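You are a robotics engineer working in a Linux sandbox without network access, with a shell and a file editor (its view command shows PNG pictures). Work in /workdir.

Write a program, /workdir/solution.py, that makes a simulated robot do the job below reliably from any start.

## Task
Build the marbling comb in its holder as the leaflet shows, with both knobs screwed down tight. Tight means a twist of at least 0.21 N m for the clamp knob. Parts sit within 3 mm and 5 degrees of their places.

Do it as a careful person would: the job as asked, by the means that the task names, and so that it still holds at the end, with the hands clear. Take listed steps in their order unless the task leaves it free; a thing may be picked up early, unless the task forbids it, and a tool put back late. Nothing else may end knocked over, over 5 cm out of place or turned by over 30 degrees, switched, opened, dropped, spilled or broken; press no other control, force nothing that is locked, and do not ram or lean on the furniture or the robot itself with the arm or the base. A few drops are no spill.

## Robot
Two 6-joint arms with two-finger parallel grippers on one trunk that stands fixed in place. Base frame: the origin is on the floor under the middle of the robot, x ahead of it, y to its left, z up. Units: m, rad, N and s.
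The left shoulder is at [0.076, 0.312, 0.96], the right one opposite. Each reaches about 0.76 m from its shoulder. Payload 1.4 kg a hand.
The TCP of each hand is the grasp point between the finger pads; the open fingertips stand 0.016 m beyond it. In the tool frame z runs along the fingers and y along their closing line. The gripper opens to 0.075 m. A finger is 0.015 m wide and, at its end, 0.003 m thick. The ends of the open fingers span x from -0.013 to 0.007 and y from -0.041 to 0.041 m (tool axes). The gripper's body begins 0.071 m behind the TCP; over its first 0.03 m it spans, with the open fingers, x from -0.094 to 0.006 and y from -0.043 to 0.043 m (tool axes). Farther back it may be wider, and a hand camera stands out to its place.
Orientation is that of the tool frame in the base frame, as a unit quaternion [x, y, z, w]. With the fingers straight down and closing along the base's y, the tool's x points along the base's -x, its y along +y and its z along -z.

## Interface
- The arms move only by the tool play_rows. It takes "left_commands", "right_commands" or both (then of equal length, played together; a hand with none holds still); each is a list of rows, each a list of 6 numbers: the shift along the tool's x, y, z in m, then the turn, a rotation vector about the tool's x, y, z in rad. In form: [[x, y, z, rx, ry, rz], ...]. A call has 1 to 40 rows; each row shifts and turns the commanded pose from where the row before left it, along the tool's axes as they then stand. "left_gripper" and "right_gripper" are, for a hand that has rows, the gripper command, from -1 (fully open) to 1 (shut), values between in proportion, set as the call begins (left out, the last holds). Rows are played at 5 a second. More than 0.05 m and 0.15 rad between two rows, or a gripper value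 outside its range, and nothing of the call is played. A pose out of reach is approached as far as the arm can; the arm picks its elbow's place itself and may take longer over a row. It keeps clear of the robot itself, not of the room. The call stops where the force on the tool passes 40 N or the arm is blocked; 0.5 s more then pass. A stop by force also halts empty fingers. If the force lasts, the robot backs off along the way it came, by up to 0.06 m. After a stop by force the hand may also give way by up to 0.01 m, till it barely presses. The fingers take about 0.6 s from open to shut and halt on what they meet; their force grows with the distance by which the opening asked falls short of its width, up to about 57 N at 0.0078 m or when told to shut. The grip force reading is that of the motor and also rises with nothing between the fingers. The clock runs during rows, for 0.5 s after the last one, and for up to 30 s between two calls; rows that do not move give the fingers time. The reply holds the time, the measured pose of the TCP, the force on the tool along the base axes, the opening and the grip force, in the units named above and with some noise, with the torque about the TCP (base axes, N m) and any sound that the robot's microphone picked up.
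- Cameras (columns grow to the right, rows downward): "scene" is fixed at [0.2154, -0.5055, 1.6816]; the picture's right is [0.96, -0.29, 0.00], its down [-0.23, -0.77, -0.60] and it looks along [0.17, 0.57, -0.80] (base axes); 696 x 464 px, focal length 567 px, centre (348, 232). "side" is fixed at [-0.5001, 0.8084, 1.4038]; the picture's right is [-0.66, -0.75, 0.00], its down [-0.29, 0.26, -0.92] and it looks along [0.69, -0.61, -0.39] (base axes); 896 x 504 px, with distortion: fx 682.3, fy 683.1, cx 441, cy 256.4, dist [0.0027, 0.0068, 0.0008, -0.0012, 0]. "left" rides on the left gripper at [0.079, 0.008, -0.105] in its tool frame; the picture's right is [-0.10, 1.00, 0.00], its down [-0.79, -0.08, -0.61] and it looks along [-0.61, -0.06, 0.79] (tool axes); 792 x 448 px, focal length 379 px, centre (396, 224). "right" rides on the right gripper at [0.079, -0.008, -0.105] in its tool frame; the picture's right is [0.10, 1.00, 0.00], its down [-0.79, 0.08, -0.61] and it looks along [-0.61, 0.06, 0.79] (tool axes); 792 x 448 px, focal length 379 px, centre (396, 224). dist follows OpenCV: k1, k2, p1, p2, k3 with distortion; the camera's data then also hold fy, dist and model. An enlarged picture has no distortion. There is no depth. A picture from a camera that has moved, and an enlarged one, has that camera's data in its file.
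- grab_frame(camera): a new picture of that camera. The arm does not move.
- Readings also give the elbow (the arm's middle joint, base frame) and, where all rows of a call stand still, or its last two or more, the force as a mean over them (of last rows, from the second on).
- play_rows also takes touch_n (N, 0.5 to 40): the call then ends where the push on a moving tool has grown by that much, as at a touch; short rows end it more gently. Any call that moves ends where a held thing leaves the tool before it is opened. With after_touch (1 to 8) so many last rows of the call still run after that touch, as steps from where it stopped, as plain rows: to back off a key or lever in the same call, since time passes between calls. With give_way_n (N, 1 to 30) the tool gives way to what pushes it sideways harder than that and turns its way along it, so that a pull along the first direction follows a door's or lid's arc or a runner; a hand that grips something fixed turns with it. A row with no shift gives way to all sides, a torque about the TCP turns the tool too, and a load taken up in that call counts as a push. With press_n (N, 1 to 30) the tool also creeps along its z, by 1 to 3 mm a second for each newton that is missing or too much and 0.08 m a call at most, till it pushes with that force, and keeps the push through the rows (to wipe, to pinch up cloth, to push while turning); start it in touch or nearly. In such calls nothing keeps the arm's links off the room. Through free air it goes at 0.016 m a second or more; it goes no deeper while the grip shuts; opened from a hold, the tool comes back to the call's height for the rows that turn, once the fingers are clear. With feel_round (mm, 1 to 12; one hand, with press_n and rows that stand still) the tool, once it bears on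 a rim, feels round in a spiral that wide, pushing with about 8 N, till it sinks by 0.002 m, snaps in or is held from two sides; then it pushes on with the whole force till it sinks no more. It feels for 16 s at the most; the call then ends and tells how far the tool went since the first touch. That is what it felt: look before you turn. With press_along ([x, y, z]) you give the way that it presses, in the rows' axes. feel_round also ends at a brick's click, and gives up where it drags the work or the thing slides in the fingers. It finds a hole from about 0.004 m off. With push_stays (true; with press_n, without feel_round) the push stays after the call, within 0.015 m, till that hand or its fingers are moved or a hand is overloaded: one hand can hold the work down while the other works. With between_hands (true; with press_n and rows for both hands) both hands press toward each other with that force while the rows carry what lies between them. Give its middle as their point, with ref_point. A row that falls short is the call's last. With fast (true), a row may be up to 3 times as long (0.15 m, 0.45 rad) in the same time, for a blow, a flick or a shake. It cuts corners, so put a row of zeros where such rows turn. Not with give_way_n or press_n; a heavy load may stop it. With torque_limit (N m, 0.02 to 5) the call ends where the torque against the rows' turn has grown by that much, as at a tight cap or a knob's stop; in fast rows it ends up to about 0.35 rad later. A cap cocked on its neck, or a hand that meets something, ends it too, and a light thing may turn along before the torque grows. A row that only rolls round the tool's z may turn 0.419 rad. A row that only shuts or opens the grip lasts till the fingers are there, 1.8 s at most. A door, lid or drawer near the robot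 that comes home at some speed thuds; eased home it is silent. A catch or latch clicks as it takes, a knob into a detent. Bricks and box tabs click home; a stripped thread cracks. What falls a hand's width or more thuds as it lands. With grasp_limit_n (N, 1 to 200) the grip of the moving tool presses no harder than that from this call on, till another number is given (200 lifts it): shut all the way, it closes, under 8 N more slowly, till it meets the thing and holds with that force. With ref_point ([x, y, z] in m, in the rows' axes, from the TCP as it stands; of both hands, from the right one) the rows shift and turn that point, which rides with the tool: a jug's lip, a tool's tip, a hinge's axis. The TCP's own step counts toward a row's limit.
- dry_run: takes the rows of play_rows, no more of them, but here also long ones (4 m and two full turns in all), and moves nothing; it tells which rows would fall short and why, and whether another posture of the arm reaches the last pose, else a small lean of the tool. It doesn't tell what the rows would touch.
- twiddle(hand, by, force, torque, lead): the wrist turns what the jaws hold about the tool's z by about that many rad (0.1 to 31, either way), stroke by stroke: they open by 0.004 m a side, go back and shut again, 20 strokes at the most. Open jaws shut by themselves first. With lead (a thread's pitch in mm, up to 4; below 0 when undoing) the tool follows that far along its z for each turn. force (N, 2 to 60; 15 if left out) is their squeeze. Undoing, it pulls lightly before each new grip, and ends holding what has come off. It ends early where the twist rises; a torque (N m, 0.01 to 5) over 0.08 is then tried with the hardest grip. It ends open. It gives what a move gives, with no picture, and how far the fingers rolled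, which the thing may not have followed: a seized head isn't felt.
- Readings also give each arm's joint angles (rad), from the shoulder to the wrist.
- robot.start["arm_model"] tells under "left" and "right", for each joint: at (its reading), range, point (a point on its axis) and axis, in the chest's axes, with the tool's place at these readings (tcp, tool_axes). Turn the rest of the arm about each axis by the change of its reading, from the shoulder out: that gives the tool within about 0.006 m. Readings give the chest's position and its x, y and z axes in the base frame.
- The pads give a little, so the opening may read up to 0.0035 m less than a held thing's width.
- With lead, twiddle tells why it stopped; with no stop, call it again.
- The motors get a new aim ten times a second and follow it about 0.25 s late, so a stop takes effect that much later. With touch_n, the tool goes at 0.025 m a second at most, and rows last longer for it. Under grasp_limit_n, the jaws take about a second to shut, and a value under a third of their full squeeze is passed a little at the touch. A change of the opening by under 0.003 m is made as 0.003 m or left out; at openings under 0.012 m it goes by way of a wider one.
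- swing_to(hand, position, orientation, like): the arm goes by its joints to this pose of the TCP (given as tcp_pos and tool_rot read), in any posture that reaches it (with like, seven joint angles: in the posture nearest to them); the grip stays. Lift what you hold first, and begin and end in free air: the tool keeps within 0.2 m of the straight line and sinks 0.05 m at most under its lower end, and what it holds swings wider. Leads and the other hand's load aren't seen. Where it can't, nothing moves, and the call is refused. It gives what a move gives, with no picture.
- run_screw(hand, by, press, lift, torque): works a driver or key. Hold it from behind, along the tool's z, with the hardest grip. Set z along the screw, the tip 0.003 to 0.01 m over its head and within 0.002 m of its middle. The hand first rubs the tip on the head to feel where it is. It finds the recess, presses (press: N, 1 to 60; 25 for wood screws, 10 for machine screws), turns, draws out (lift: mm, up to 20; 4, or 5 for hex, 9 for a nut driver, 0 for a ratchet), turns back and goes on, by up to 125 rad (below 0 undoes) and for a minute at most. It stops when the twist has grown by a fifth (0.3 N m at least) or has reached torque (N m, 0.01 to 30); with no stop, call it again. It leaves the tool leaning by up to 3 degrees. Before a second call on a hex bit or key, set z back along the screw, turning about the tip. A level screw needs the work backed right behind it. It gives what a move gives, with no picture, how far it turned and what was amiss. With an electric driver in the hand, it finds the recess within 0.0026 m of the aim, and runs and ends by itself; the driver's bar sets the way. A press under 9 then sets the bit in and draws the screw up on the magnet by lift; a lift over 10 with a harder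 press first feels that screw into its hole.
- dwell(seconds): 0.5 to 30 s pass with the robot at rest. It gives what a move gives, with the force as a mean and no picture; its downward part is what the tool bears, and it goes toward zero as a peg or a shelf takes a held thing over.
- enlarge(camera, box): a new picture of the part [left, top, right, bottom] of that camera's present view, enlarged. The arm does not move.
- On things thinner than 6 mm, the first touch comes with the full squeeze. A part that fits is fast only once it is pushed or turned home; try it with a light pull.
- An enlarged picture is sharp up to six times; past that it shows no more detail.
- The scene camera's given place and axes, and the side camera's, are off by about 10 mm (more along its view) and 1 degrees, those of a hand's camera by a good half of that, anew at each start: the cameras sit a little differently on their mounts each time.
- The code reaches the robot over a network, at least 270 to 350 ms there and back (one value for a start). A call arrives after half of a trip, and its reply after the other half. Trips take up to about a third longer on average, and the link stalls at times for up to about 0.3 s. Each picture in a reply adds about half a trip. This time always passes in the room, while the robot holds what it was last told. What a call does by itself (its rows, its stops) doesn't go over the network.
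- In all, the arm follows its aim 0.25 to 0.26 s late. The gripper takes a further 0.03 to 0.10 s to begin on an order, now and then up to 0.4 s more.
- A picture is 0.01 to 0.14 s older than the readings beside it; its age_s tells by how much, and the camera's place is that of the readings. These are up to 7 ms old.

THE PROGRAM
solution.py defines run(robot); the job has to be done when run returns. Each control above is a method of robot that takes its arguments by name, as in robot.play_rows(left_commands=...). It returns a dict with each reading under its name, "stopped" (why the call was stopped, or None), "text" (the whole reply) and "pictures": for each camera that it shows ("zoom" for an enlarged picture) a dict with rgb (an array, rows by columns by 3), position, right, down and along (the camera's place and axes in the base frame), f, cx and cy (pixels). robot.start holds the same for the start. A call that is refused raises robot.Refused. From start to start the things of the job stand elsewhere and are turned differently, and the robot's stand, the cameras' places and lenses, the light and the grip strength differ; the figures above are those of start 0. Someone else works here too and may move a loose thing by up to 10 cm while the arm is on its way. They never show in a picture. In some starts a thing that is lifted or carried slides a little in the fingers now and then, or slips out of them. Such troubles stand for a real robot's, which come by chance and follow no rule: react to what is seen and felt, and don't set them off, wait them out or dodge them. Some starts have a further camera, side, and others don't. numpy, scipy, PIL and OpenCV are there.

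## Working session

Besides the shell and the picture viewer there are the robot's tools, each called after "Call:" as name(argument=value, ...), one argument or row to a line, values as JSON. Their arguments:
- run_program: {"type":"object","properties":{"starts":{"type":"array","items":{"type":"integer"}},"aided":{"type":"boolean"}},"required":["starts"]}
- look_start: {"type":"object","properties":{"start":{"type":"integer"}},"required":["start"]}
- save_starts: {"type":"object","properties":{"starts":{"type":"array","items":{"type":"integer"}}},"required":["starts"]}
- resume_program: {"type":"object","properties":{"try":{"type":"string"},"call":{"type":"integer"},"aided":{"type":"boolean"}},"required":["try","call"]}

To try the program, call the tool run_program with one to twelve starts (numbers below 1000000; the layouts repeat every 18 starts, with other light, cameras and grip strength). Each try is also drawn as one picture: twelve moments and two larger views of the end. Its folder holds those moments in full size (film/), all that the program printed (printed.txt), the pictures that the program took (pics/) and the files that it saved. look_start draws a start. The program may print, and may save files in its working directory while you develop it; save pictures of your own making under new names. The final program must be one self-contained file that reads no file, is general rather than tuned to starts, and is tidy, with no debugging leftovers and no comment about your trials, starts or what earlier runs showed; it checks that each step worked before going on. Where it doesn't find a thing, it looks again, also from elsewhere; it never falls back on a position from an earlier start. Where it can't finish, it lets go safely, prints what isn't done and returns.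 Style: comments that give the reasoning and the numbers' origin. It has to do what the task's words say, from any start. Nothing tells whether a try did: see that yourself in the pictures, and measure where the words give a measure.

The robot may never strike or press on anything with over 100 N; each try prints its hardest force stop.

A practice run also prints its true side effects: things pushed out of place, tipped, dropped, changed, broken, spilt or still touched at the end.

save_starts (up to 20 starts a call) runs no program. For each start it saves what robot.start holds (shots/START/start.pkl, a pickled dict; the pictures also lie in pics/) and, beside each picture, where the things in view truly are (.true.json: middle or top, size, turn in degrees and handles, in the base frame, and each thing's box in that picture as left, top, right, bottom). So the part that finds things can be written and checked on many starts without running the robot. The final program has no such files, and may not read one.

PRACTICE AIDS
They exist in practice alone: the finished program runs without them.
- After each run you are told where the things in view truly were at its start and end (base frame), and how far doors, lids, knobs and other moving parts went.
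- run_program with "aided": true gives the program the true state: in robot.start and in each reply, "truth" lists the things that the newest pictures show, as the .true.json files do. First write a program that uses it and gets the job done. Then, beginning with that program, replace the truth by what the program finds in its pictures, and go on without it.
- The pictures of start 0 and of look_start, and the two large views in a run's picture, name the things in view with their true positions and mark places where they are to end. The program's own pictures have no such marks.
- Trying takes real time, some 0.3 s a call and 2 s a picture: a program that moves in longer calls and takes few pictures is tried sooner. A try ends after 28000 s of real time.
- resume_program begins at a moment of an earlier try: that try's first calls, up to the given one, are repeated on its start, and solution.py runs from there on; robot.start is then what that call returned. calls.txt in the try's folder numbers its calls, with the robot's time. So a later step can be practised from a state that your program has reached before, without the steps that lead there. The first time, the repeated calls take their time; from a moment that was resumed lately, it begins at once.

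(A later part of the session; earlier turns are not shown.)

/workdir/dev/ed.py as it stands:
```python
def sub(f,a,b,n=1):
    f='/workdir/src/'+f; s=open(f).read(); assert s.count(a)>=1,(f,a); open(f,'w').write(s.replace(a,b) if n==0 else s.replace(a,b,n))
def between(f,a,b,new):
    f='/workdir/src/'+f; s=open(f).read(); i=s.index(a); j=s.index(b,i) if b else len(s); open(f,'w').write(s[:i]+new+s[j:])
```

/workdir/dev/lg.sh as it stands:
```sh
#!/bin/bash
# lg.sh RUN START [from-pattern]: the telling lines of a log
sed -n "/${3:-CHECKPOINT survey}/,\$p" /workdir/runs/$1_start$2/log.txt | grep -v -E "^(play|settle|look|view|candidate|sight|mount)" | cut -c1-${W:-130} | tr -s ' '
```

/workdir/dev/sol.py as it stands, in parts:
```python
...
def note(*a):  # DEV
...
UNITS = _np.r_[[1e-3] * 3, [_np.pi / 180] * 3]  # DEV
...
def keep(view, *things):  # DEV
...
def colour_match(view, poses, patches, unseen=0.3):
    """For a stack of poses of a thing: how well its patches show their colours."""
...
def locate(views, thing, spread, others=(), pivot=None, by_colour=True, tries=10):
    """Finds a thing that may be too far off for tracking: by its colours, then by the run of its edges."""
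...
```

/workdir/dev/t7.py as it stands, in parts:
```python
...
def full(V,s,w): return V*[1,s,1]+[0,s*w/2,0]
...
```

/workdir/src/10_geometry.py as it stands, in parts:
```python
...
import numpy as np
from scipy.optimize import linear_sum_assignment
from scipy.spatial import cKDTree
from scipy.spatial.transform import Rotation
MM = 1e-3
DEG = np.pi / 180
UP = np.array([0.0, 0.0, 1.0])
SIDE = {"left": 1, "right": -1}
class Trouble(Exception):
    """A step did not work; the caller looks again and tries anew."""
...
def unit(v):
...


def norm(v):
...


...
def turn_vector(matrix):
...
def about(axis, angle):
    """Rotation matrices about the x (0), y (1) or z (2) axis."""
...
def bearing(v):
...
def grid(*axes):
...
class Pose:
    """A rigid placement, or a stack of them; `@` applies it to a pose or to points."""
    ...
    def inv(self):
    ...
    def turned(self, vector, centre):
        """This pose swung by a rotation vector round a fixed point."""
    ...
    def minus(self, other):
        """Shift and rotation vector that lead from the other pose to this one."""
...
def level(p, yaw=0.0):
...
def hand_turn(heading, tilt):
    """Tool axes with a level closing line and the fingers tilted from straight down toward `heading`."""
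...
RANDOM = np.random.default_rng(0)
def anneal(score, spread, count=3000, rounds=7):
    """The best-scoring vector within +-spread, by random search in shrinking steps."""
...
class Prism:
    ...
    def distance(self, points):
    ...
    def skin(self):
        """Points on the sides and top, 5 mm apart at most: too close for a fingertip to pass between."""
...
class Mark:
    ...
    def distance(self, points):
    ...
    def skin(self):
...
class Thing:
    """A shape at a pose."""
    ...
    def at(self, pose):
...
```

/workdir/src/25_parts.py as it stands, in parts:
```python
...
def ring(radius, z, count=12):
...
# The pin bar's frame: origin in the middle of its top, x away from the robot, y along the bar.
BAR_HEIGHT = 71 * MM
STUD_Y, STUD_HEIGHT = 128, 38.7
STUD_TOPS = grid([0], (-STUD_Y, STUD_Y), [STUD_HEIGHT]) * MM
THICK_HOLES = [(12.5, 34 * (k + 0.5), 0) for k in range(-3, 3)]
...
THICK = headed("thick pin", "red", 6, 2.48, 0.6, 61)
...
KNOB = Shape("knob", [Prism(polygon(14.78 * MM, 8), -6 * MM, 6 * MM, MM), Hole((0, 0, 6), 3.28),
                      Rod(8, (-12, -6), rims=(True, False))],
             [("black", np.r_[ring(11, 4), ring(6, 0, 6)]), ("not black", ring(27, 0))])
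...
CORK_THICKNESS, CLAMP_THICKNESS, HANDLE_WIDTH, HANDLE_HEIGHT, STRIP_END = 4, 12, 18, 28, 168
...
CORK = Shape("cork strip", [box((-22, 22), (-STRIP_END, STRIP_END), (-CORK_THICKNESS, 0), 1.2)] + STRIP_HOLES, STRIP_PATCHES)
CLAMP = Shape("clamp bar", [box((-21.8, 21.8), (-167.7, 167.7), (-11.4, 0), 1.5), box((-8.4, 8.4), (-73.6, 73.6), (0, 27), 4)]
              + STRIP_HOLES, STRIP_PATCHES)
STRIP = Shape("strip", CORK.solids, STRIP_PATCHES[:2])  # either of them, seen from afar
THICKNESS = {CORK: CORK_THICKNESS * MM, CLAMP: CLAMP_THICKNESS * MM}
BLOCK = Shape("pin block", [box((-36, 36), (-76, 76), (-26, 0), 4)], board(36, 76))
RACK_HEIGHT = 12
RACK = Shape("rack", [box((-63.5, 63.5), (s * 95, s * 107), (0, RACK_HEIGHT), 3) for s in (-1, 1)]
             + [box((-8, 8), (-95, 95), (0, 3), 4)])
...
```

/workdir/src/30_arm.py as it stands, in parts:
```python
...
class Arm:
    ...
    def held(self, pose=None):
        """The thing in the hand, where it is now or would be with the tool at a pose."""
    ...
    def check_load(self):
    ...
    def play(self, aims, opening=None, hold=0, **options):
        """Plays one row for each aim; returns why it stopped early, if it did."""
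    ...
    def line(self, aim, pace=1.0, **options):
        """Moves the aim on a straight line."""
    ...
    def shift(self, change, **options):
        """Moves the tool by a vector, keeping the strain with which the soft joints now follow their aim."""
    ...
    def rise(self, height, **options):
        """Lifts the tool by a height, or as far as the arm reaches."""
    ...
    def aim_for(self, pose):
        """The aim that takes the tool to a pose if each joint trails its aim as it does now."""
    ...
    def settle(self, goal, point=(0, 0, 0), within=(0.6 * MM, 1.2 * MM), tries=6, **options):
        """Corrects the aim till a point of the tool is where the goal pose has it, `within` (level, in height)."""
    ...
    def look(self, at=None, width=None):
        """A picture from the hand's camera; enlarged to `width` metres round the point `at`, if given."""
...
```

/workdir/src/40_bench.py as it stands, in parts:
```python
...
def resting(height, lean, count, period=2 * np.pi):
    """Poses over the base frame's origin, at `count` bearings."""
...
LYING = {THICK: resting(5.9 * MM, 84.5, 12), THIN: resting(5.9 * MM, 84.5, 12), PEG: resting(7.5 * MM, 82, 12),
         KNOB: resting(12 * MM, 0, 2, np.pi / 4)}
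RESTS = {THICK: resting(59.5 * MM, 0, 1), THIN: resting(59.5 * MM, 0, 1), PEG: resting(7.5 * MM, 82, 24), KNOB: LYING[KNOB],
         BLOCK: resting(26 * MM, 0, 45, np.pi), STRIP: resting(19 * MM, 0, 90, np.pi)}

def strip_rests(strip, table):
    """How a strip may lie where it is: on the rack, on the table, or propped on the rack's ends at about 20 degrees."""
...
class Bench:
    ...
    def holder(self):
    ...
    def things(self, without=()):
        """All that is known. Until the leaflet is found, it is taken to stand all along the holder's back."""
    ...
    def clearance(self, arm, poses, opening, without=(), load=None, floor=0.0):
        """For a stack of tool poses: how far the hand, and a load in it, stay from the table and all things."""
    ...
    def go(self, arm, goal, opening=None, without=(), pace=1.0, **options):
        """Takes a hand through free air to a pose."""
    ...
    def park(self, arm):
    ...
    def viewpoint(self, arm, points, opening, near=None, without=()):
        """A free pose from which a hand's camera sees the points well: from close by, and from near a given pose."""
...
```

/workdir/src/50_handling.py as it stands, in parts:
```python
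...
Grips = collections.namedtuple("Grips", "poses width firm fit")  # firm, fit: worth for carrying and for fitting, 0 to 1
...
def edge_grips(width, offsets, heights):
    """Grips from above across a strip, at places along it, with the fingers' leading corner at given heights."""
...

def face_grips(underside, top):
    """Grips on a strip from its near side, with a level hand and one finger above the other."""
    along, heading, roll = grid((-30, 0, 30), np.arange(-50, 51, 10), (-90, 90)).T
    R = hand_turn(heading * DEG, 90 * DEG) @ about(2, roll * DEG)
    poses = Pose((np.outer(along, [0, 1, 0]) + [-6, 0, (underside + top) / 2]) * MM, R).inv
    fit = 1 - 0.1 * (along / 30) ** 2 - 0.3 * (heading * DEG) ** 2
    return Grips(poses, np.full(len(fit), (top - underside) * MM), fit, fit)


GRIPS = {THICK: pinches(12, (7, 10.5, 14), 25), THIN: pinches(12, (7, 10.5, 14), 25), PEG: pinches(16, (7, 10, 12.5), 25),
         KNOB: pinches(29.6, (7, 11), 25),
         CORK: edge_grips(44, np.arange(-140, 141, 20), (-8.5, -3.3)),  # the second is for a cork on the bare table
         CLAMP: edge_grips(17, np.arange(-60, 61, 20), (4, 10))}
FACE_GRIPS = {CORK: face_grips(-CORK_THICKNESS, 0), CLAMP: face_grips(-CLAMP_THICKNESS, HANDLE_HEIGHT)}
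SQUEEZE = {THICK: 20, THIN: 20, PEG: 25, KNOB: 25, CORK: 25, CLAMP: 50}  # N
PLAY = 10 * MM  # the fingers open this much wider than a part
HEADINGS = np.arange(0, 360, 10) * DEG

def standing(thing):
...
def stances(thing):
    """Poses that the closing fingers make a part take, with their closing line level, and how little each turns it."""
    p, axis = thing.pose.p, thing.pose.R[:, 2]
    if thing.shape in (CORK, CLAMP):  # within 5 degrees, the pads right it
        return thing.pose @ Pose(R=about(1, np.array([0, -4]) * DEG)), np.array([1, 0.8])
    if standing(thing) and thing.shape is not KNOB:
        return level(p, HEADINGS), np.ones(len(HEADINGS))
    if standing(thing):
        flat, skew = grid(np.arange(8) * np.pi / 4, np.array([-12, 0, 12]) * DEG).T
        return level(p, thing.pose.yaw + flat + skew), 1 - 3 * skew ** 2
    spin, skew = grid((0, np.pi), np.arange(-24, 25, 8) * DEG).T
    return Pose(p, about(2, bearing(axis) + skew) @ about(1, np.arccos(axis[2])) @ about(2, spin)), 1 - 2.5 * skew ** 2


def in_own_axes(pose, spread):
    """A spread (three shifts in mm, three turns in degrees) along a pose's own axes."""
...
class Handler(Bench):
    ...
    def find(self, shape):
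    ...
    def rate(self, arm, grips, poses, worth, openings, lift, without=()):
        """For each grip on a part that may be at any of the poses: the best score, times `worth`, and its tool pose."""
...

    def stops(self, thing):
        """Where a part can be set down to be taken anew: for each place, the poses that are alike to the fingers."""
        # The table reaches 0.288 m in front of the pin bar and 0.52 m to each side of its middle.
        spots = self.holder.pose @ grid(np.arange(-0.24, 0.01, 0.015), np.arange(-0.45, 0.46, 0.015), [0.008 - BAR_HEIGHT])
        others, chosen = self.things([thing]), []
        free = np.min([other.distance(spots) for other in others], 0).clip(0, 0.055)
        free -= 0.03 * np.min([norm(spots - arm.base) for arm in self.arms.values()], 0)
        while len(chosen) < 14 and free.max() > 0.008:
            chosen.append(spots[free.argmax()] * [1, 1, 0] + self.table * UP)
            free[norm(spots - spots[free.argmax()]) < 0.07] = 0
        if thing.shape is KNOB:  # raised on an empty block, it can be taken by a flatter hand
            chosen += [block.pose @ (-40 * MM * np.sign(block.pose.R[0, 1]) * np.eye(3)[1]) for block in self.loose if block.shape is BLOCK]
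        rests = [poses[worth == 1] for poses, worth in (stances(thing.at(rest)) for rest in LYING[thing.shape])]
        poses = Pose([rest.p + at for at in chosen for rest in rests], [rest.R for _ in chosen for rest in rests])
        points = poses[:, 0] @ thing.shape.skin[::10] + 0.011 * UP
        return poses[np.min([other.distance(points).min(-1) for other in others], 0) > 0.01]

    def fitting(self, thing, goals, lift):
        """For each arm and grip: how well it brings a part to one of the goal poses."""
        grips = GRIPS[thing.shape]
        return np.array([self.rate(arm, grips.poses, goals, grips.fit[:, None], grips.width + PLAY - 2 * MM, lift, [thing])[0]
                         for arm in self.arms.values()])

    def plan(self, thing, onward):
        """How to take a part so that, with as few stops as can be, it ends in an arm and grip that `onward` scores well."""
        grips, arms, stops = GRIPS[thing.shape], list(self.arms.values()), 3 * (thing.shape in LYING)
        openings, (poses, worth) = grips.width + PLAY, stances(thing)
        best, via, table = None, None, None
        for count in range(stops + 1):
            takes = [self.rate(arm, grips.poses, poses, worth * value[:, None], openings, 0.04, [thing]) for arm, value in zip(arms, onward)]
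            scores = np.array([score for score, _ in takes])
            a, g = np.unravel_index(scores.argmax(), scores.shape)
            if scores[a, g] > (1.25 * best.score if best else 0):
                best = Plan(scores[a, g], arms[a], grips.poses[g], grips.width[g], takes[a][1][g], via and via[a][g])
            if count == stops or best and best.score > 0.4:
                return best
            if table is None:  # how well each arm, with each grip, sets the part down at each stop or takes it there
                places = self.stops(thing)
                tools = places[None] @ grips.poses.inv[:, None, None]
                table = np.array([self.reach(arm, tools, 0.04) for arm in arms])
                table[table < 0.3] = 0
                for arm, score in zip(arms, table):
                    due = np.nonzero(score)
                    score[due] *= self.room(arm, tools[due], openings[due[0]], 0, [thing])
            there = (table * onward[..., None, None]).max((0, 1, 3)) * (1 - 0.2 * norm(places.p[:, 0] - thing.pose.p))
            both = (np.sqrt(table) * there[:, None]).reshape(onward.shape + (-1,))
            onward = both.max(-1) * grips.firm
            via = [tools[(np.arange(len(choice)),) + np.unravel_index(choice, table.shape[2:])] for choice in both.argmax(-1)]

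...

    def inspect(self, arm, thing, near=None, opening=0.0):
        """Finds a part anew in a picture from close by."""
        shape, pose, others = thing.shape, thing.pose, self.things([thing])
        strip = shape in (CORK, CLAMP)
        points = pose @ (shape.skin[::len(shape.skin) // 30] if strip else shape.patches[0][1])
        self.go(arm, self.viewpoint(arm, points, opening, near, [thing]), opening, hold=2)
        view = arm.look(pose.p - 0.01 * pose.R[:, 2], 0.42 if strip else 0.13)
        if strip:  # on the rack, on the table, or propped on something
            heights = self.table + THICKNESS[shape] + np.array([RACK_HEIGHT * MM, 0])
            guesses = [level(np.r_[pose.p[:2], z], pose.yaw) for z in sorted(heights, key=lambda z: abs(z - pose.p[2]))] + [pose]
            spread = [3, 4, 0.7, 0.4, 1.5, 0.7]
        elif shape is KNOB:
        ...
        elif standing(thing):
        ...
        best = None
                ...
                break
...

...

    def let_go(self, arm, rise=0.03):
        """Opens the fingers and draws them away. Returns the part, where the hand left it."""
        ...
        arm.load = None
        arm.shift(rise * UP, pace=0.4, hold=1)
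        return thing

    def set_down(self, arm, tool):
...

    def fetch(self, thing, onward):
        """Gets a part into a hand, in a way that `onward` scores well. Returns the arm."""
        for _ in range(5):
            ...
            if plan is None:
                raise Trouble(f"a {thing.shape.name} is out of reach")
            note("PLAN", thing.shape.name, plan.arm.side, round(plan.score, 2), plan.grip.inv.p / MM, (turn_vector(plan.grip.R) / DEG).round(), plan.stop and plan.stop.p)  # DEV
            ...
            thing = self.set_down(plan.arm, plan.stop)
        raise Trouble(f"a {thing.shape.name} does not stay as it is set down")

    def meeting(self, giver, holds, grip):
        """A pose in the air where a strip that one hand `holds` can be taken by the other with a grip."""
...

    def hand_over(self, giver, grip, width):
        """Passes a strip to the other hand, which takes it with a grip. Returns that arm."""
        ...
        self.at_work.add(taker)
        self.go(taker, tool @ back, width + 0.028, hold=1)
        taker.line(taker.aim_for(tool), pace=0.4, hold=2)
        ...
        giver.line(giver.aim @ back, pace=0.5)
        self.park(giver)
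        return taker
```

```bash
cd /workdir/dev && cat > x.py <<'E'
from ed import *
f='50_handling.py'
between(f,'def face_grips','GRIPS = {THICK','''def face_grips(underside, top, across):
    """Grips on a strip from its near side, with a level hand and one finger above the other."""
    along, heading, roll = grid((-30, 0, 30), np.arange(-50, 51, 10), (-90, 90)).T
    R = hand_turn(heading * DEG, 90 * DEG) @ about(2, roll * DEG)
    poses = Pose((np.outer(along, [0, 1, 0]) + [across, 0, (underside + top) / 2]) * MM, R).inv
    fit = 1 - 0.1 * (along / 30) ** 2 - 0.3 * (heading * DEG) ** 2
    return Grips(poses, np.full(len(fit), (top - underside) * MM), fit, fit)


''')
sub(f,'CLAMP: edge_grips(17, np.arange(-60, 61, 20), (4, 10))}','CLAMP: edge_grips(HANDLE_WIDTH, np.arange(-60, 61, 20), (4, 10))}')
sub(f,'face_grips(-CORK_THICKNESS, 0), CLAMP: face_grips(-CLAMP_THICKNESS, HANDLE_HEIGHT)}','face_grips(-CORK_THICKNESS, 0, -6), CLAMP: face_grips(-CLAMP_THICKNESS, HANDLE_HEIGHT, -2)}')
sub(f,'''    if thing.shape in (CORK, CLAMP):  # within''','''    if thing.shape in THICKNESS:  # within''')
between(f,'    def stops(self, thing):','    def plan(self','''    def stops(self, thing):
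        """Where a part can be set down to be taken anew: for each place, the poses that are alike to the fingers."""
        others = self.things([thing])
        if thing.shape in THICKNESS:  # on its own half of the rack, or on the table in front of that
            own = 38 if thing.shape is CORK else -38
            spots = np.r_[grid([own], np.arange(-48, 49, 16), [RACK_HEIGHT]), grid((-95, -125), (-50, 0, 50), [0])] * MM
            poses = self.find(RACK).pose @ level(spots[:, None] + THICKNESS[thing.shape] * UP, np.array([0, np.pi]))
            poses = poses[(self.holder.pose.inv @ poses.p[:, 0])[:, 0] > TABLE_FRONT + 0.04]
            points, others = poses[:, 0] @ thing.shape.skin[::3], [other for other in others if other.shape is not RACK]
            return poses[np.min([other.distance(points).min(-1) for other in others], 0) > 5 * MM]
        spots = self.holder.pose @ grid(np.arange(TABLE_FRONT + 0.05, 0.01, 0.015), np.arange(-0.45, 0.46, 0.015), [0.008 - BAR_HEIGHT])
        free, chosen = np.min([other.distance(spots) for other in others], 0).clip(0, 0.055), []
        free -= 0.03 * np.min([norm(spots - arm.base) for arm in self.arms.values()], 0)
        while len(chosen) < 14 and free.max() > 0.008:
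            chosen.append(spots[free.argmax()] * [1, 1, 0] + self.table * UP)
            free[norm(spots - spots[free.argmax()]) < 0.07] = 0
        if thing.shape is KNOB:  # raised on an empty block, it can be taken by a flatter hand
            chosen += [block.pose @ (-40 * MM * np.sign(block.pose.R[0, 1]) * np.eye(3)[1]) for block in self.loose if block.shape is BLOCK]
        rests = [poses[worth == 1] for poses, worth in (stances(thing.at(rest)) for rest in LYING[thing.shape])]
        poses = Pose([rest.p + at for at in chosen for rest in rests], [rest.R for _ in chosen for rest in rests])
        points = poses[:, 0] @ thing.shape.skin[::10] + 0.011 * UP
        return poses[np.min([other.distance(points).min(-1) for other in others], 0) > 0.01]

    def fitting(self, thing, goals, lift):
        """For each arm and grip: how well it brings a part to one of the goal poses."""
        grips = GRIPS[thing.shape]
        return np.array([self.rate(arm, grips.poses, goals, grips.fit[:, None], grips.width + PLAY - 2 * MM, lift, [thing])[0]
                         for arm in self.arms.values()])

    def stowing(self, arm, thing, holds, widths):
        """For each grip: how well the arm sets a part down with it, not far from where it is, and the tool's pose for that."""
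        places = self.stops(thing)
        places = Pose(places.p.reshape(-1, 3), places.R.reshape(-1, 3, 3))
        if not len(places.p):
            raise Trouble(f"there is no free place for a {thing.shape.name}")
        if thing.shape in THICKNESS:
            worth = 1 - 3 * norm(places.p - self.find(RACK).pose.p)
        else:
            worth = 1 / (1 + norm(places.p - thing.pose.p))
        return self.rate(arm, holds, places, worth, widths + PLAY, 0.04, [thing])

    def movable(self, thing):
        """For each arm and grip: how well it sets a part down somewhere."""
        grips = GRIPS[thing.shape]
        return np.array([self.stowing(arm, thing, grips.poses, grips.width)[0] * grips.firm for arm in self.arms.values()])

''')
sub(f,'''        grips, arms, stops = GRIPS[thing.shape], list(self.arms.values()), 3 * (thing.shape in LYING)
''','''        grips, arms, stops = GRIPS[thing.shape], list(self.arms.values()), 3 if thing.shape in LYING else 1
''')
sub(f,'''                places = self.stops(thing)
                tools = places[None] @ grips.poses.inv[:, None, None]
''','''                places = self.stops(thing)
                if not len(places.p):
                    return best
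                tools = places[None] @ grips.poses.inv[:, None, None]
''')
between(f,'    def inspect(self','    def let_go','''    def inspect(self, arm, thing, near=None, opening=0.0, strayed=0.0):
        """Finds a part anew in a picture from close by; it may have strayed by some distance."""
        shape, others, strip = thing.shape, self.things([thing]), thing.shape in THICKNESS
        points = thing.pose @ (shape.skin[::len(shape.skin) // 30] if strip else shape.patches[0][1])
        if strayed:
            points = np.r_[points, thing.pose.p + ring(0.6 * strayed / MM, 0)]
        self.go(arm, self.viewpoint(arm, points, opening, near, [thing]), None if arm.load else opening, hold=2)
        view = arm.look(thing.pose @ (-0.01 * UP), 0.42 if strip else 0.13 + 2 * strayed)
        others += [arm.held()] if arm.load else []
        pose = thing.pose
        if strayed:
            def moved(x):
                return thing.pose.turned(x[..., 2:] * UP, thing.pose.p) + x * [1, 1, 0]

            pose = moved(anneal(lambda x: colour_match(view, moved(x), shape.patches) - norm(x[:, :2]), [strayed, strayed, np.pi])[0])
        if strip:
            guesses = sorted(strip_rests(thing, self.table), key=lambda rest: norm((rest.minus(pose) * [1, 1, 1, 0.03, 0.03, 0])))
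            guesses, spread = guesses + [pose], [3, 4, 1.5, 0.4, 1.5, 0.7]
        elif shape is KNOB:
            guesses, spread = [pose @ level((0, 0, 0), a * DEG) for a in (0, 22.5)], [2, 2, 0.7, 0.3, 0.3, 6]
        elif standing(thing):
            guesses, spread = [pose], [2, 2, 0.7, 1.5, 1.5, 0]
        else:  # from afar the head is found more surely than the way that the shaft points
            guesses, spread = [pose.turned(a * DEG * UP, pose.p) for a in (0, 45, -45, 90, -90, 135, -135, 180)], [0.7, 2, 2, 9, 1, 0]
        best = None
        for guess in guesses:
            fit = locate([view], thing.at(guess), in_own_axes(guess, spread), others, tries=5)
            best = max(best or fit, fit, key=lambda fit: fit.score)
            if best.share > 0.88 and shape is not KNOB:
                break
        colour = colour_match(view, best.pose, shape.patches[:1], unseen=0.6)
        note("inspect", shape.name, round(best.share, 2), best.count, round(colour, 2), (best.pose.minus(thing.pose) / UNITS).round(1), "at", (self.holder.pose.inv @ best.pose.p / MM + 71 * UP).round(1))  # DEV
        keep(view, thing.at(best.pose))  # DEV
        if best.share < 0.66 or colour < 0.25:
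            self.misses.append(thing)
            raise Trouble(f"a {shape.name} is not where it was")
        thing.pose = best.pose

    def descend(self, arm, pose, opening=None, point=0.01 * UP, within=0.9 * MM, lift=0.025):
        """Comes down to a tool pose from above and settles a point of the tool there."""
        self.go(arm, pose + lift * UP, opening, hold=1)
        arm.line(arm.aim_for(pose + 2 * MM * UP), pace=0.3, hold=2, touch_n=12)
        arm.settle(pose, point, (within, 0.9 * MM), 5)
        if norm(arm.pose @ point - pose @ point) > within + 3 * MM:
            raise Trouble(f"something is in the way of the {arm.side} hand")

    def grasp(self, arm, shape, width, squeeze):
        arm.play([], 0.0, hold=3, grasp_limit_n=squeeze)
        note("took", shape.name, round(width / MM, 1), round(arm.opening / MM, 1))  # DEV
        if abs(arm.opening - width + 1.2 * MM) > 3 * MM:  # the pads give a little
            arm.play([], max(width, arm.opening) + PLAY, hold=3)
            raise Trouble(f"the {arm.side} fingers missed a {shape.name}")
        arm.width = arm.opening

    def take(self, thing, plan):
        arm = plan.arm
        self.descend(arm, plan.tool, plan.width + PLAY)
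        self.grasp(arm, thing.shape, plan.width, SQUEEZE[thing.shape])
        self.loose.remove(thing)
        arm.load = thing.at(plan.grip)
        arm.rise(0.04, pace=0.3)
        arm.check_load()

''')
sub(f,'''        arm.shift(rise * UP, pace=0.4, hold=1)
''','''        arm.rise(rise, pace=0.4, hold=1)
''')
between(f,'    def fetch(self, thing, onward):','    def meeting','''    def put_away(self, arm):
        """Sets down whatever a hand holds, and returns it."""
        thing = arm.held()
        if thing.shape in THICKNESS and abs(arm.load.pose.R[1, 2]) > 0.7:  # a hand that holds it by its faces can't get low enough
            grips, taker = GRIPS[thing.shape], self.other(arm)
            apart = SIDE[taker.side] * (grips.poses.inv.p[:, 1] - arm.load.pose.inv.p[1]) > HANDS_APART
            best = (self.stowing(taker, thing, grips.poses, grips.width)[0] * grips.firm * apart).argmax()
            arm = self.hand_over(arm, grips.poses[best], grips.width[best])
        score, tools = self.stowing(arm, thing, arm.load.pose[None], np.array([arm.width]))
        if score[0] == 0:
            raise Trouble(f"the {arm.side} hand finds no place for a {thing.shape.name}")
        return self.set_down(arm, tools[0])

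''')
between(f,'        self.go(taker, tool @ back','        self.park(giver)','''        self.go(taker, tool @ back, min(width, 0.03) + 0.028 if width > 0.042 else width + 0.028, hold=1)
        taker.line(taker.aim_for(tool), pace=0.4, hold=2)
        taker.settle(tool, within=(1.5 * MM, 1.5 * MM), tries=2)
        try:
            self.grasp(taker, strip.shape, width, SQUEEZE[CLAMP])
        except Trouble:
            taker.line(taker.aim @ back, pace=0.3)
            self.park(taker)
            raise
        taker.load, giver.load = strip.at(grip), None
        giver.play([], giver.width + 0.016, hold=3)
        giver.line(giver.aim @ back, pace=0.5)
''')
sub(f,'min(width, 0.03) + 0.028 if width > 0.042 else width + 0.028','width + 0.028')
sub(f,'''HEADINGS = np.arange''','''HANDS_APART = 65 * MM  # along a strip that both hands hold
HEADINGS = np.arange''')
sub('25_parts.py','''BAR_HEIGHT = 71 * MM
''','''BAR_HEIGHT = 71 * MM
TABLE_FRONT, TABLE_SIDE = -0.288, 0.52  # the table's edges in this frame
''')
sub('40_bench.py','KNOB: LYING[KNOB],\n         BLOCK: resting(26 * MM, 0, 45, np.pi), STRIP: resting(19 * MM, 0, 90, np.pi)}','\n         KNOB: LYING[KNOB] + resting(38 * MM, 0, 1), BLOCK: resting(26 * MM, 0, 45, np.pi), STRIP: resting(19 * MM, 0, 90, np.pi)}')
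sub('40_bench.py','82, 24), \n','82, 24),\n')
sub('10_geometry.py','from scipy.optimize import linear_sum_assignment\n','from scipy.ndimage import map_coordinates\n')
E
python x.py; cat > ../src/55_raking.py <<'E'


# ---------------------------------------------------------------- raking
# No grip reaches a part that lies behind the holder or more than about 0.64 m from an arm. The clamp bar does,
# held by the end of its handle and hung upright from a level hand. Its lower end is called the blade here; the
# blade's frame has its origin in the middle of the near lower edge, x pointing away from the hand and z up.

BLADE = grid((0, CLAMP_THICKNESS), np.linspace(-22, 22, 7), (0, 30, 60, 90)) * MM
Stroke = collections.namedtuple("Stroke", "score tool travel lift end")  # end: where the part should then be


def hung(holds):
    """The tool's pose in the blade's frame, with the end of the bar that is on the camera's side downward."""
    upright = np.array([[0, 0, -1], [1, 0, 0], [0, -1, 0]]) @ about(2, np.pi * (holds.R[0, 1] < 0))
    return Pose(STRIP_END * MM * UP, upright) @ holds.inv


def girth(shape):
    return 16 * MM if shape is KNOB else shape.head + MM


class Fetcher(Handler):
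    """Gets parts into a hand from wherever they lie."""

    def toil(self, thing):
        """A function that tells how far a part would have to be raked from given points to where it is easily taken."""
        xs, ys = np.arange(0.3, 0.9, 0.01), np.arange(-0.62, 0.62, 0.01)
        cells = grid(xs, ys, [self.table + 4 * MM])
        free = np.min([other.distance(cells) for other in self.things([thing])], 0)
        free = np.minimum(free, TABLE_SIDE - 0.04 - np.abs((self.holder.pose.inv @ cells)[:, 1]))
        toil = np.full(len(cells), 9.0)
        for arm in self.arms.values():
            out = (cells - arm.base)[:, :2]
            due = np.flatnonzero((norm(out) < 0.6) & (free > 0.03) & (norm(cells - thing.pose.p) < 0.4))
            tools = Pose(cells[due] + 0.014 * UP, hand_turn(bearing(out[due]), 40 * DEG))
            due = due[self.clearance(arm, tools, 0.04, [thing]) > 3 * MM]
            toil[due] = np.minimum(toil[due], 2 * (norm(out[due]) - 0.45).clip(0))  # the nearer, the more grips there are
        toll = 0.01 * np.interp(free - girth(thing.shape), (-0.012, 0, 0.015), (20, 2.5, 1))
        toil, toll = (v.reshape(len(xs), -1) for v in (toil, toll))
        for _ in range(60):
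            straight, slanting = (cv2.erode(toil, cv2.getStructuringElement(kind, (3, 3))) for kind in (cv2.MORPH_CROSS, cv2.MORPH_RECT))
            toil = np.minimum(toil, np.minimum(straight + toll, slanting + 1.41 * toll))
        return lambda points: map_coordinates(toil, (points[:, :2] - [xs[0], ys[0]]).T / 0.01, order=1, mode="nearest")

    def stroke(self, arm, holds, thing, toil, count=40000):
        """The best of many random strokes, with either face of the blade, or None."""
        low, high = (5, 13) if thing.shape is KNOB else (4, 7)  # mm: the blade must meet a head about its middle
        yaw, slant, lean, roll, aside, height, gap, length = RANDOM.uniform(
            [-2, -0.35, -0.2, -0.16, -0.012, low * MM, 0.008, 0.015], [2, 0.35, 0.1, 0.16, 0.012, high * MM, 0.04, 0.09], (count, 8)).T
        pushing = RANDOM.random(count) < 0.25
        way = about(2, yaw + slant + np.pi * ~pushing)[..., 0]
        lead = (girth(thing.shape) + gap) / np.cos(slant)
        touch = np.r_[thing.pose.p[:2], self.table] - way * lead[:, None] + np.outer(height, UP)
        blades = level(touch, yaw) @ Pose(R=about(1, lean) @ about(0, roll)) @ Pose(np.c_[-CLAMP_THICKNESS * MM * pushing, aside, 0 * aside])
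        travel, ends = way * (lead - girth(thing.shape) + length)[:, None], thing.pose.p + way * length[:, None]
        tools = blades @ hung(holds)
        leeway = np.minimum(arm.leeway(tools), arm.leeway(tools + travel))
        # Any stroke has some worth, as it turns a part that lies awkwardly.
        worth = (toil(thing.pose.p[None]) - toil(ends) + 0.01).clip(0) * (leeway / 0.15).clip(0, 1)
        worth *= 1 - 1.5 * slant ** 2 - 1500 * aside ** 2 - 6 * roll ** 2 - 2 * lean ** 2
        due = np.argsort(-worth)[:4000]
        due = due[worth[due] > 0]
        points, others = blades[due] @ BLADE, [other for other in self.things([thing]) if other.shape is not CLAMP]
        others = [other for other in others if other.distance(thing.pose.p[None])[0] < 0.16]
        gaps = np.minimum(points[..., 2].min(-1) - self.table + MM, thing.distance(points).min(-1) - 2 * MM)
        for share in (0, 0.25, 0.5, 0.75, 1):
            on = np.flatnonzero(gaps > 3 * MM)
            path = np.r_[thing.pose.p[:2], self.table + 4 * MM] + share * (ends[due[on]] - thing.pose.p)
            for other in others:
                gaps[on] = np.minimum(gaps[on], other.distance(points[on] + share * travel[due[on], None]).min(-1))
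                closest = min(girth(thing.shape) + 2 * MM, other.distance(np.r_[thing.pose.p[:2], self.table + 4 * MM][None])[0] - MM)
                gaps[on] *= other.distance(path) > closest
        worth = worth[due] * ((gaps - 3 * MM) / (4 * MM)).clip(0, 1)
        load, without = Thing(CLAMP, holds), [thing] + [other for other in self.loose if other.shape is CLAMP]
        for best in np.argsort(-worth)[:min(30, np.sum(worth > 0))]:
            tool, lifts = tools[due[best]], np.array([0.035, 0.06, 0.09, 0.125])
            along = tool + np.outer((0, 0.5, 1), travel[due[best]])
            if self.clearance(arm, along, HANDLE_WIDTH * MM, without, load).min() > 2 * MM:
                # It comes straight down, and goes straight up again, from where it is well clear of all.
                above = along[::2][None] + lifts[:, None, None] * UP
                gaps = np.array([self.clearance(arm, poses, HANDLE_WIDTH * MM, without, load).min() for poses in above])
                gaps = np.minimum(gaps, 0.018) * (arm.leeway(above).min(-1) > 0.02) * np.cumprod(gaps > 2 * MM)
                if gaps.max() > 0:
                    return Stroke(worth[best], tool, travel[due[best]], lifts[gaps.argmax()], ends[due[best]])
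        return None

    def raking(self, thing, toil):
        """For each arm and grip on the clamp bar: how well it rakes a part."""
        grips = GRIPS[CLAMP]
        scores = self.movable(self.find(CLAMP)) * [hung(holds).p[2] > 0.22 and holds.inv.R[2, 2] < -0.98 for holds in grips.poses]
        for arm, score in zip(self.arms.values(), scores):
            if score.any():
                stroke = self.stroke(arm, grips.poses[score.argmax()], thing, toil)
                score *= min(1, 10 * stroke.score) if stroke else 0
        return scores

    def rake(self, thing, onward):
        """Rakes a part, stroke by stroke, until it can be taken well."""
        toil = self.toil(thing)
        arm = self.fetch(self.find(CLAMP), self.raking(thing, toil))
        for _ in range(10):
            stroke = self.stroke(arm, arm.load.pose, thing, toil)
            if stroke is None:
                break
            blade = hung(arm.load.pose).inv.p
            note("STROKE", arm.side, round(stroke.score, 3), (self.holder.pose.inv @ stroke.tool @ blade / MM + 71 * UP).round(), (stroke.travel / MM).round(), round(bearing(stroke.tool.R[:, 2]) / DEG), stroke.lift)  # DEV
            self.descend(arm, stroke.tool, None, blade, 2 * MM, stroke.lift)
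            arm.shift(stroke.travel, pace=0.15, hold=2, touch_n=10)
            note("raked", ((arm.pose @ blade - stroke.tool @ blade - stroke.travel) / MM).round(1))  # DEV
            arm.shift(-5 * MM * unit(stroke.travel), hold=1)
            arm.rise(stroke.lift, pace=0.3)
            arm.check_load()
            thing.pose = thing.pose + (stroke.end - thing.pose.p) / 2
            self.inspect(arm, thing, arm.pose, arm.opening, norm(stroke.end - thing.pose.p) + 0.02)
            plan = self.plan(thing, onward)
            if plan and plan.score > 0.3:
                break
        self.put_away(arm)

    def fetch(self, thing, onward):
        """Gets a part into a hand, in a way that `onward` scores well. Returns the arm."""
        may_rake = thing.shape in LYING and any(other.shape is CLAMP for other in self.loose)
        for _ in range(6):
            plan = self.plan(thing, onward)
            if plan:
                self.inspect(plan.arm, thing, plan.tool, plan.width + PLAY)
            else:
                self.inspect(min(self.arms.values(), key=lambda arm: norm(thing.pose.p - arm.base)), thing)
            plan = self.plan(thing, onward)
            if may_rake and not (plan and plan.score > 0.15):
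                may_rake = False
                self.rake(thing, onward)
                continue
            if plan is None:
                raise Trouble(f"a {thing.shape.name} is out of reach")
            note("PLAN", thing.shape.name, plan.arm.side, round(plan.score, 2), plan.grip.inv.p / MM, (turn_vector(plan.grip.R) / DEG).round(), plan.stop and plan.stop.p)  # DEV
            self.take(thing, plan)
            if plan.stop is None:
                return plan.arm
            thing = self.set_down(plan.arm, plan.stop)
        raise Trouble(f"a {thing.shape.name} does not stay as it is set down")
E
cd .. && W=200 dev/lg.sh 019 15 "CHECKPOINT cork"
```

```text
CHECKPOINT cork 129
inspect clamp bar 0.87 320 0.77 [ 0.7 5.1 0.4 -0.2 -0.2 0. ] z 24.4
PLAN clamp bar left 0.67 [-0. 40. 19.3] [-127. -127. 0.] None
took clamp bar 17.0 17.5
face [ -6. -30. 7.5] 0 -1.0 0.77
meeting [0.3757 0.184 0.9002] 6 0.22
passed 38.0 39.6
CHECKPOINT overclam 147
in hand 0.96 219 [ 6.7 -4.2 -4. -0.4 0.4 -0.1]
bar 0.97 61 [-0.3 0.1 0.3] [-0.1 0.1 0. ]
in hand 0.97 224 [-0.3 0.3 -1. -0.2 0. -0.1]
bar 0.96 49 [-0.1 -0.2 0.1] [-0. 0.1 0. ]
off [[0.2, 0.4, 2.3], [0.2, 0.4, 2.0]]
in [[0.2, -0.4, -4.4], [0.7, -0.4, -4.2]] [-0.6 -0.7 0.1]
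in hand 0.95 233 [-0.4 0.9 0.5 -0. -0. 0.1]
bar 0.92 35 [-0.1 -0. -0.2] [ 0.1 0. -0. ]
seen [[0.3, 0.6, -3.5], [0.1, 0.6, -3.6]]
laid 0.88 262 [ 0. 0.4 -0.1 -0.1 0.3 0.1]
CHECKPOINT clamp 163
inspect knob 0.97 230 0.91 [-1.1 -0.4 0.4 0.2 0.6 -7.1] z 11.7
PLAN knob right 0.99 [-4.7291 -0. 5.1609] [ -0. -138. -0.] None
took knob 29.6 29.3
CHECKPOINT overknob0 171
in hand 0.96 168 [-0.9 0.1 -0. ] tip [-0.8 -0.1 -0.1]
bar 0.96 26 [-0. -0.8 0.5] [ 0. -0. -0.]
in hand 0.97 170 [ 0. 0. -0.] tip [-0. 0. -0.]
bar 0.96 27 [-0.5 1. 0.1] [-0. -0. -0.]
off [ 0.6 -0.7 2.6]
in hand 0.95 166 [ 0. -0. -0.] tip [-0. -0. -0.]
bar 0.88 23 [-0.2 0.5 0.7] [ 0. -0. 0.1]
off [-0.4 -0.3 1.5]
in [ 1.3 -1.1 -3.7] [ 0.18 -0.23 0.36]
in hand 0.95 167 [ 0. -0. -0.] tip [-0.1 0. 0. ]
bar 0.92 37 [ 0.2 -0.9 -0.7] [ 0.1 -0. -0. ]
seen [ 0.9 0. -3. ]
scrubbed [ 0.3 1. -5.9] [0.27 0.4 0.53]
in hand 0.94 164 [-0. 0. -0.] tip [-0. -0. -0.]
bar 0.89 42 [-0.1 0.8 0.4] [-0. 0. 0.1]
seen [ 0.1 0.1 -6.1]
wiggle (4, 0) [ 2.2 -0.5 -6.5] [-2.73 -0.78 0.13]
wiggle (-4, 0) [-0.6 0.8 -5.2] [ 4.23 0.83 -2.55]
wiggle (0, 4) [ 0.9 2.7 -4.9] [-2.49 -0.77 -0.32]
wiggle (0, -4) [ 1.8 -1.5 -5.2] [ 2.14 1.49 -0.52]
wiggle (0, 0) [ 1.8 1. -3.9] [-1.54 -0.56 -0.12]
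CHECKPOINT onknob0 193
turned 50 [ 1.4 -0.8 -5.6] [-2.12 -1.12 -1.68] [-0.03 -0.02 -0.01]
bar 0.78 7 [0.5 0.3 2.9] [-0.1 0. 0. ]
knob 0.91 [ 0.9 -0.6 -8.3] 5.8 [-0.1 0.2]
arc 45 -40 70
CHECKPOINT stroke0 200
grip 29.3
stroke 0 90 [ 0.4 -0.2 -1.2 -0.2 -0.2 0.4] 29.3 [-1.77 -1.3 -0.08] [-0.08 0.06 0.03]
grip 29.3
stroke 1 90 [ 0.4 -0. -1.4 -0. 0.2 0.4] 29.3 [-1.99 -1.24 0.25] [0.06 0.01 0.05]
bar 0.99 154 [ 0.2 -0.6 -0.5] [ 0.1 0.2 -0.3]
knob 0.93 [-0. -0.1 -6.5] 6.6 [-0.1 -0.2]
grip 29.3
stroke 2 90 [ 1.5 -0.8 1.6 -0.4 -0.3 0.2] 29.3 [-2.32 -0.6 1.51] [-0.06 0.01 -0.02]
grip 29.5
stroke 3 90 [-0.8 0.9 -2. 0.1 0.2 0.4] 29.5 [-1.96 -1.01 0.18] [-0.01 0.06 0.05]
bar 0.99 155 [ 0.5 0.2 -0.5] [ 0.1 0.2 -0.3]
knob 0.9 [-0. 0.1 -7.1] 7.1 [-0.1 -0.2]
grip 29.5
stroke 4 90 [ 0.3 0.6 -0.2 -0.1 -0.2 0.5] 29.5 [-2.05 -1. 0.97] [-0.05 0.11 0.05]
grip 29.5
stroke 5 90 [ 0.2 1.4 -0.3 -0. -0.2 0.3] 29.5 [-1.59 -1.1 1.01] [-0.02 0.06 0.05]
bar 0.98 149 [ 0.7 0.9 -0.3] [ 0.1 0.2 -0.1]
knob 0.95 [ 0. 0.3 -7.7] 7.4 [-0. -0.2]
grip 29.5
stroke 6 90 [ 0.2 1.4 -0.8 0. -0. 0.7] 29.5 [-1.58 -1.09 0.44] [-0.01 0.06 0. ]
grip 29.5
stroke 7 90 [-0.2 1.6 0.3 -0.3 -0.3 0.3] 29.3 [-0.61 0.11 2.57] [0.03 0.09 0.03]
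bar 0.99 170 [ 0. 1. -0.4] [ 0.1 0.2 -0.3]
knob 0.95 [ 0.1 0.3 -8.2] 8.0 [-0. -0.2]
grip 29.5
stroke 8 90 [ 0.3 -0. 0.7 -0.1 -0.1 0.6] 29.5 [-2.21 -0.73 1.22] [-0.03 0.02 0.04]
grip 29.5
stroke 9 90 [-0.3 2.3 0.9 -0.1 0.2 0.2] 29.5 [-2.47 -1.36 0.59] [-0.04 0.04 0.03]
bar 0.99 158 [ 0.3 0.8 -0.2] [ 0.1 0.2 -0.3]
knob 0.94 [ 0.2 0.6 -8.9] 8.3 [-0.1 -0.2]
grip 29.8
stroke 10 90 [-0.3 1.5 0.4 -0.3 -0.3 0.5] 29.8 [-1.85 -1.28 0.73] [-0.02 -0.02 0.01]
grip 29.8
stroke 11 90 [ 0.4 1.2 1. -0.4 -0.3 0.4] 29.5 [-1.56 -1.4 1.2 ] [-0.08 0.13 0.06]
bar 0.99 165 [ 0.3 1.2 -0.5] [ 0.1 0.2 -0.3]
knob 0.93 [-0. 0.1 -9.2] 9.0 [-0. -0.2]
```

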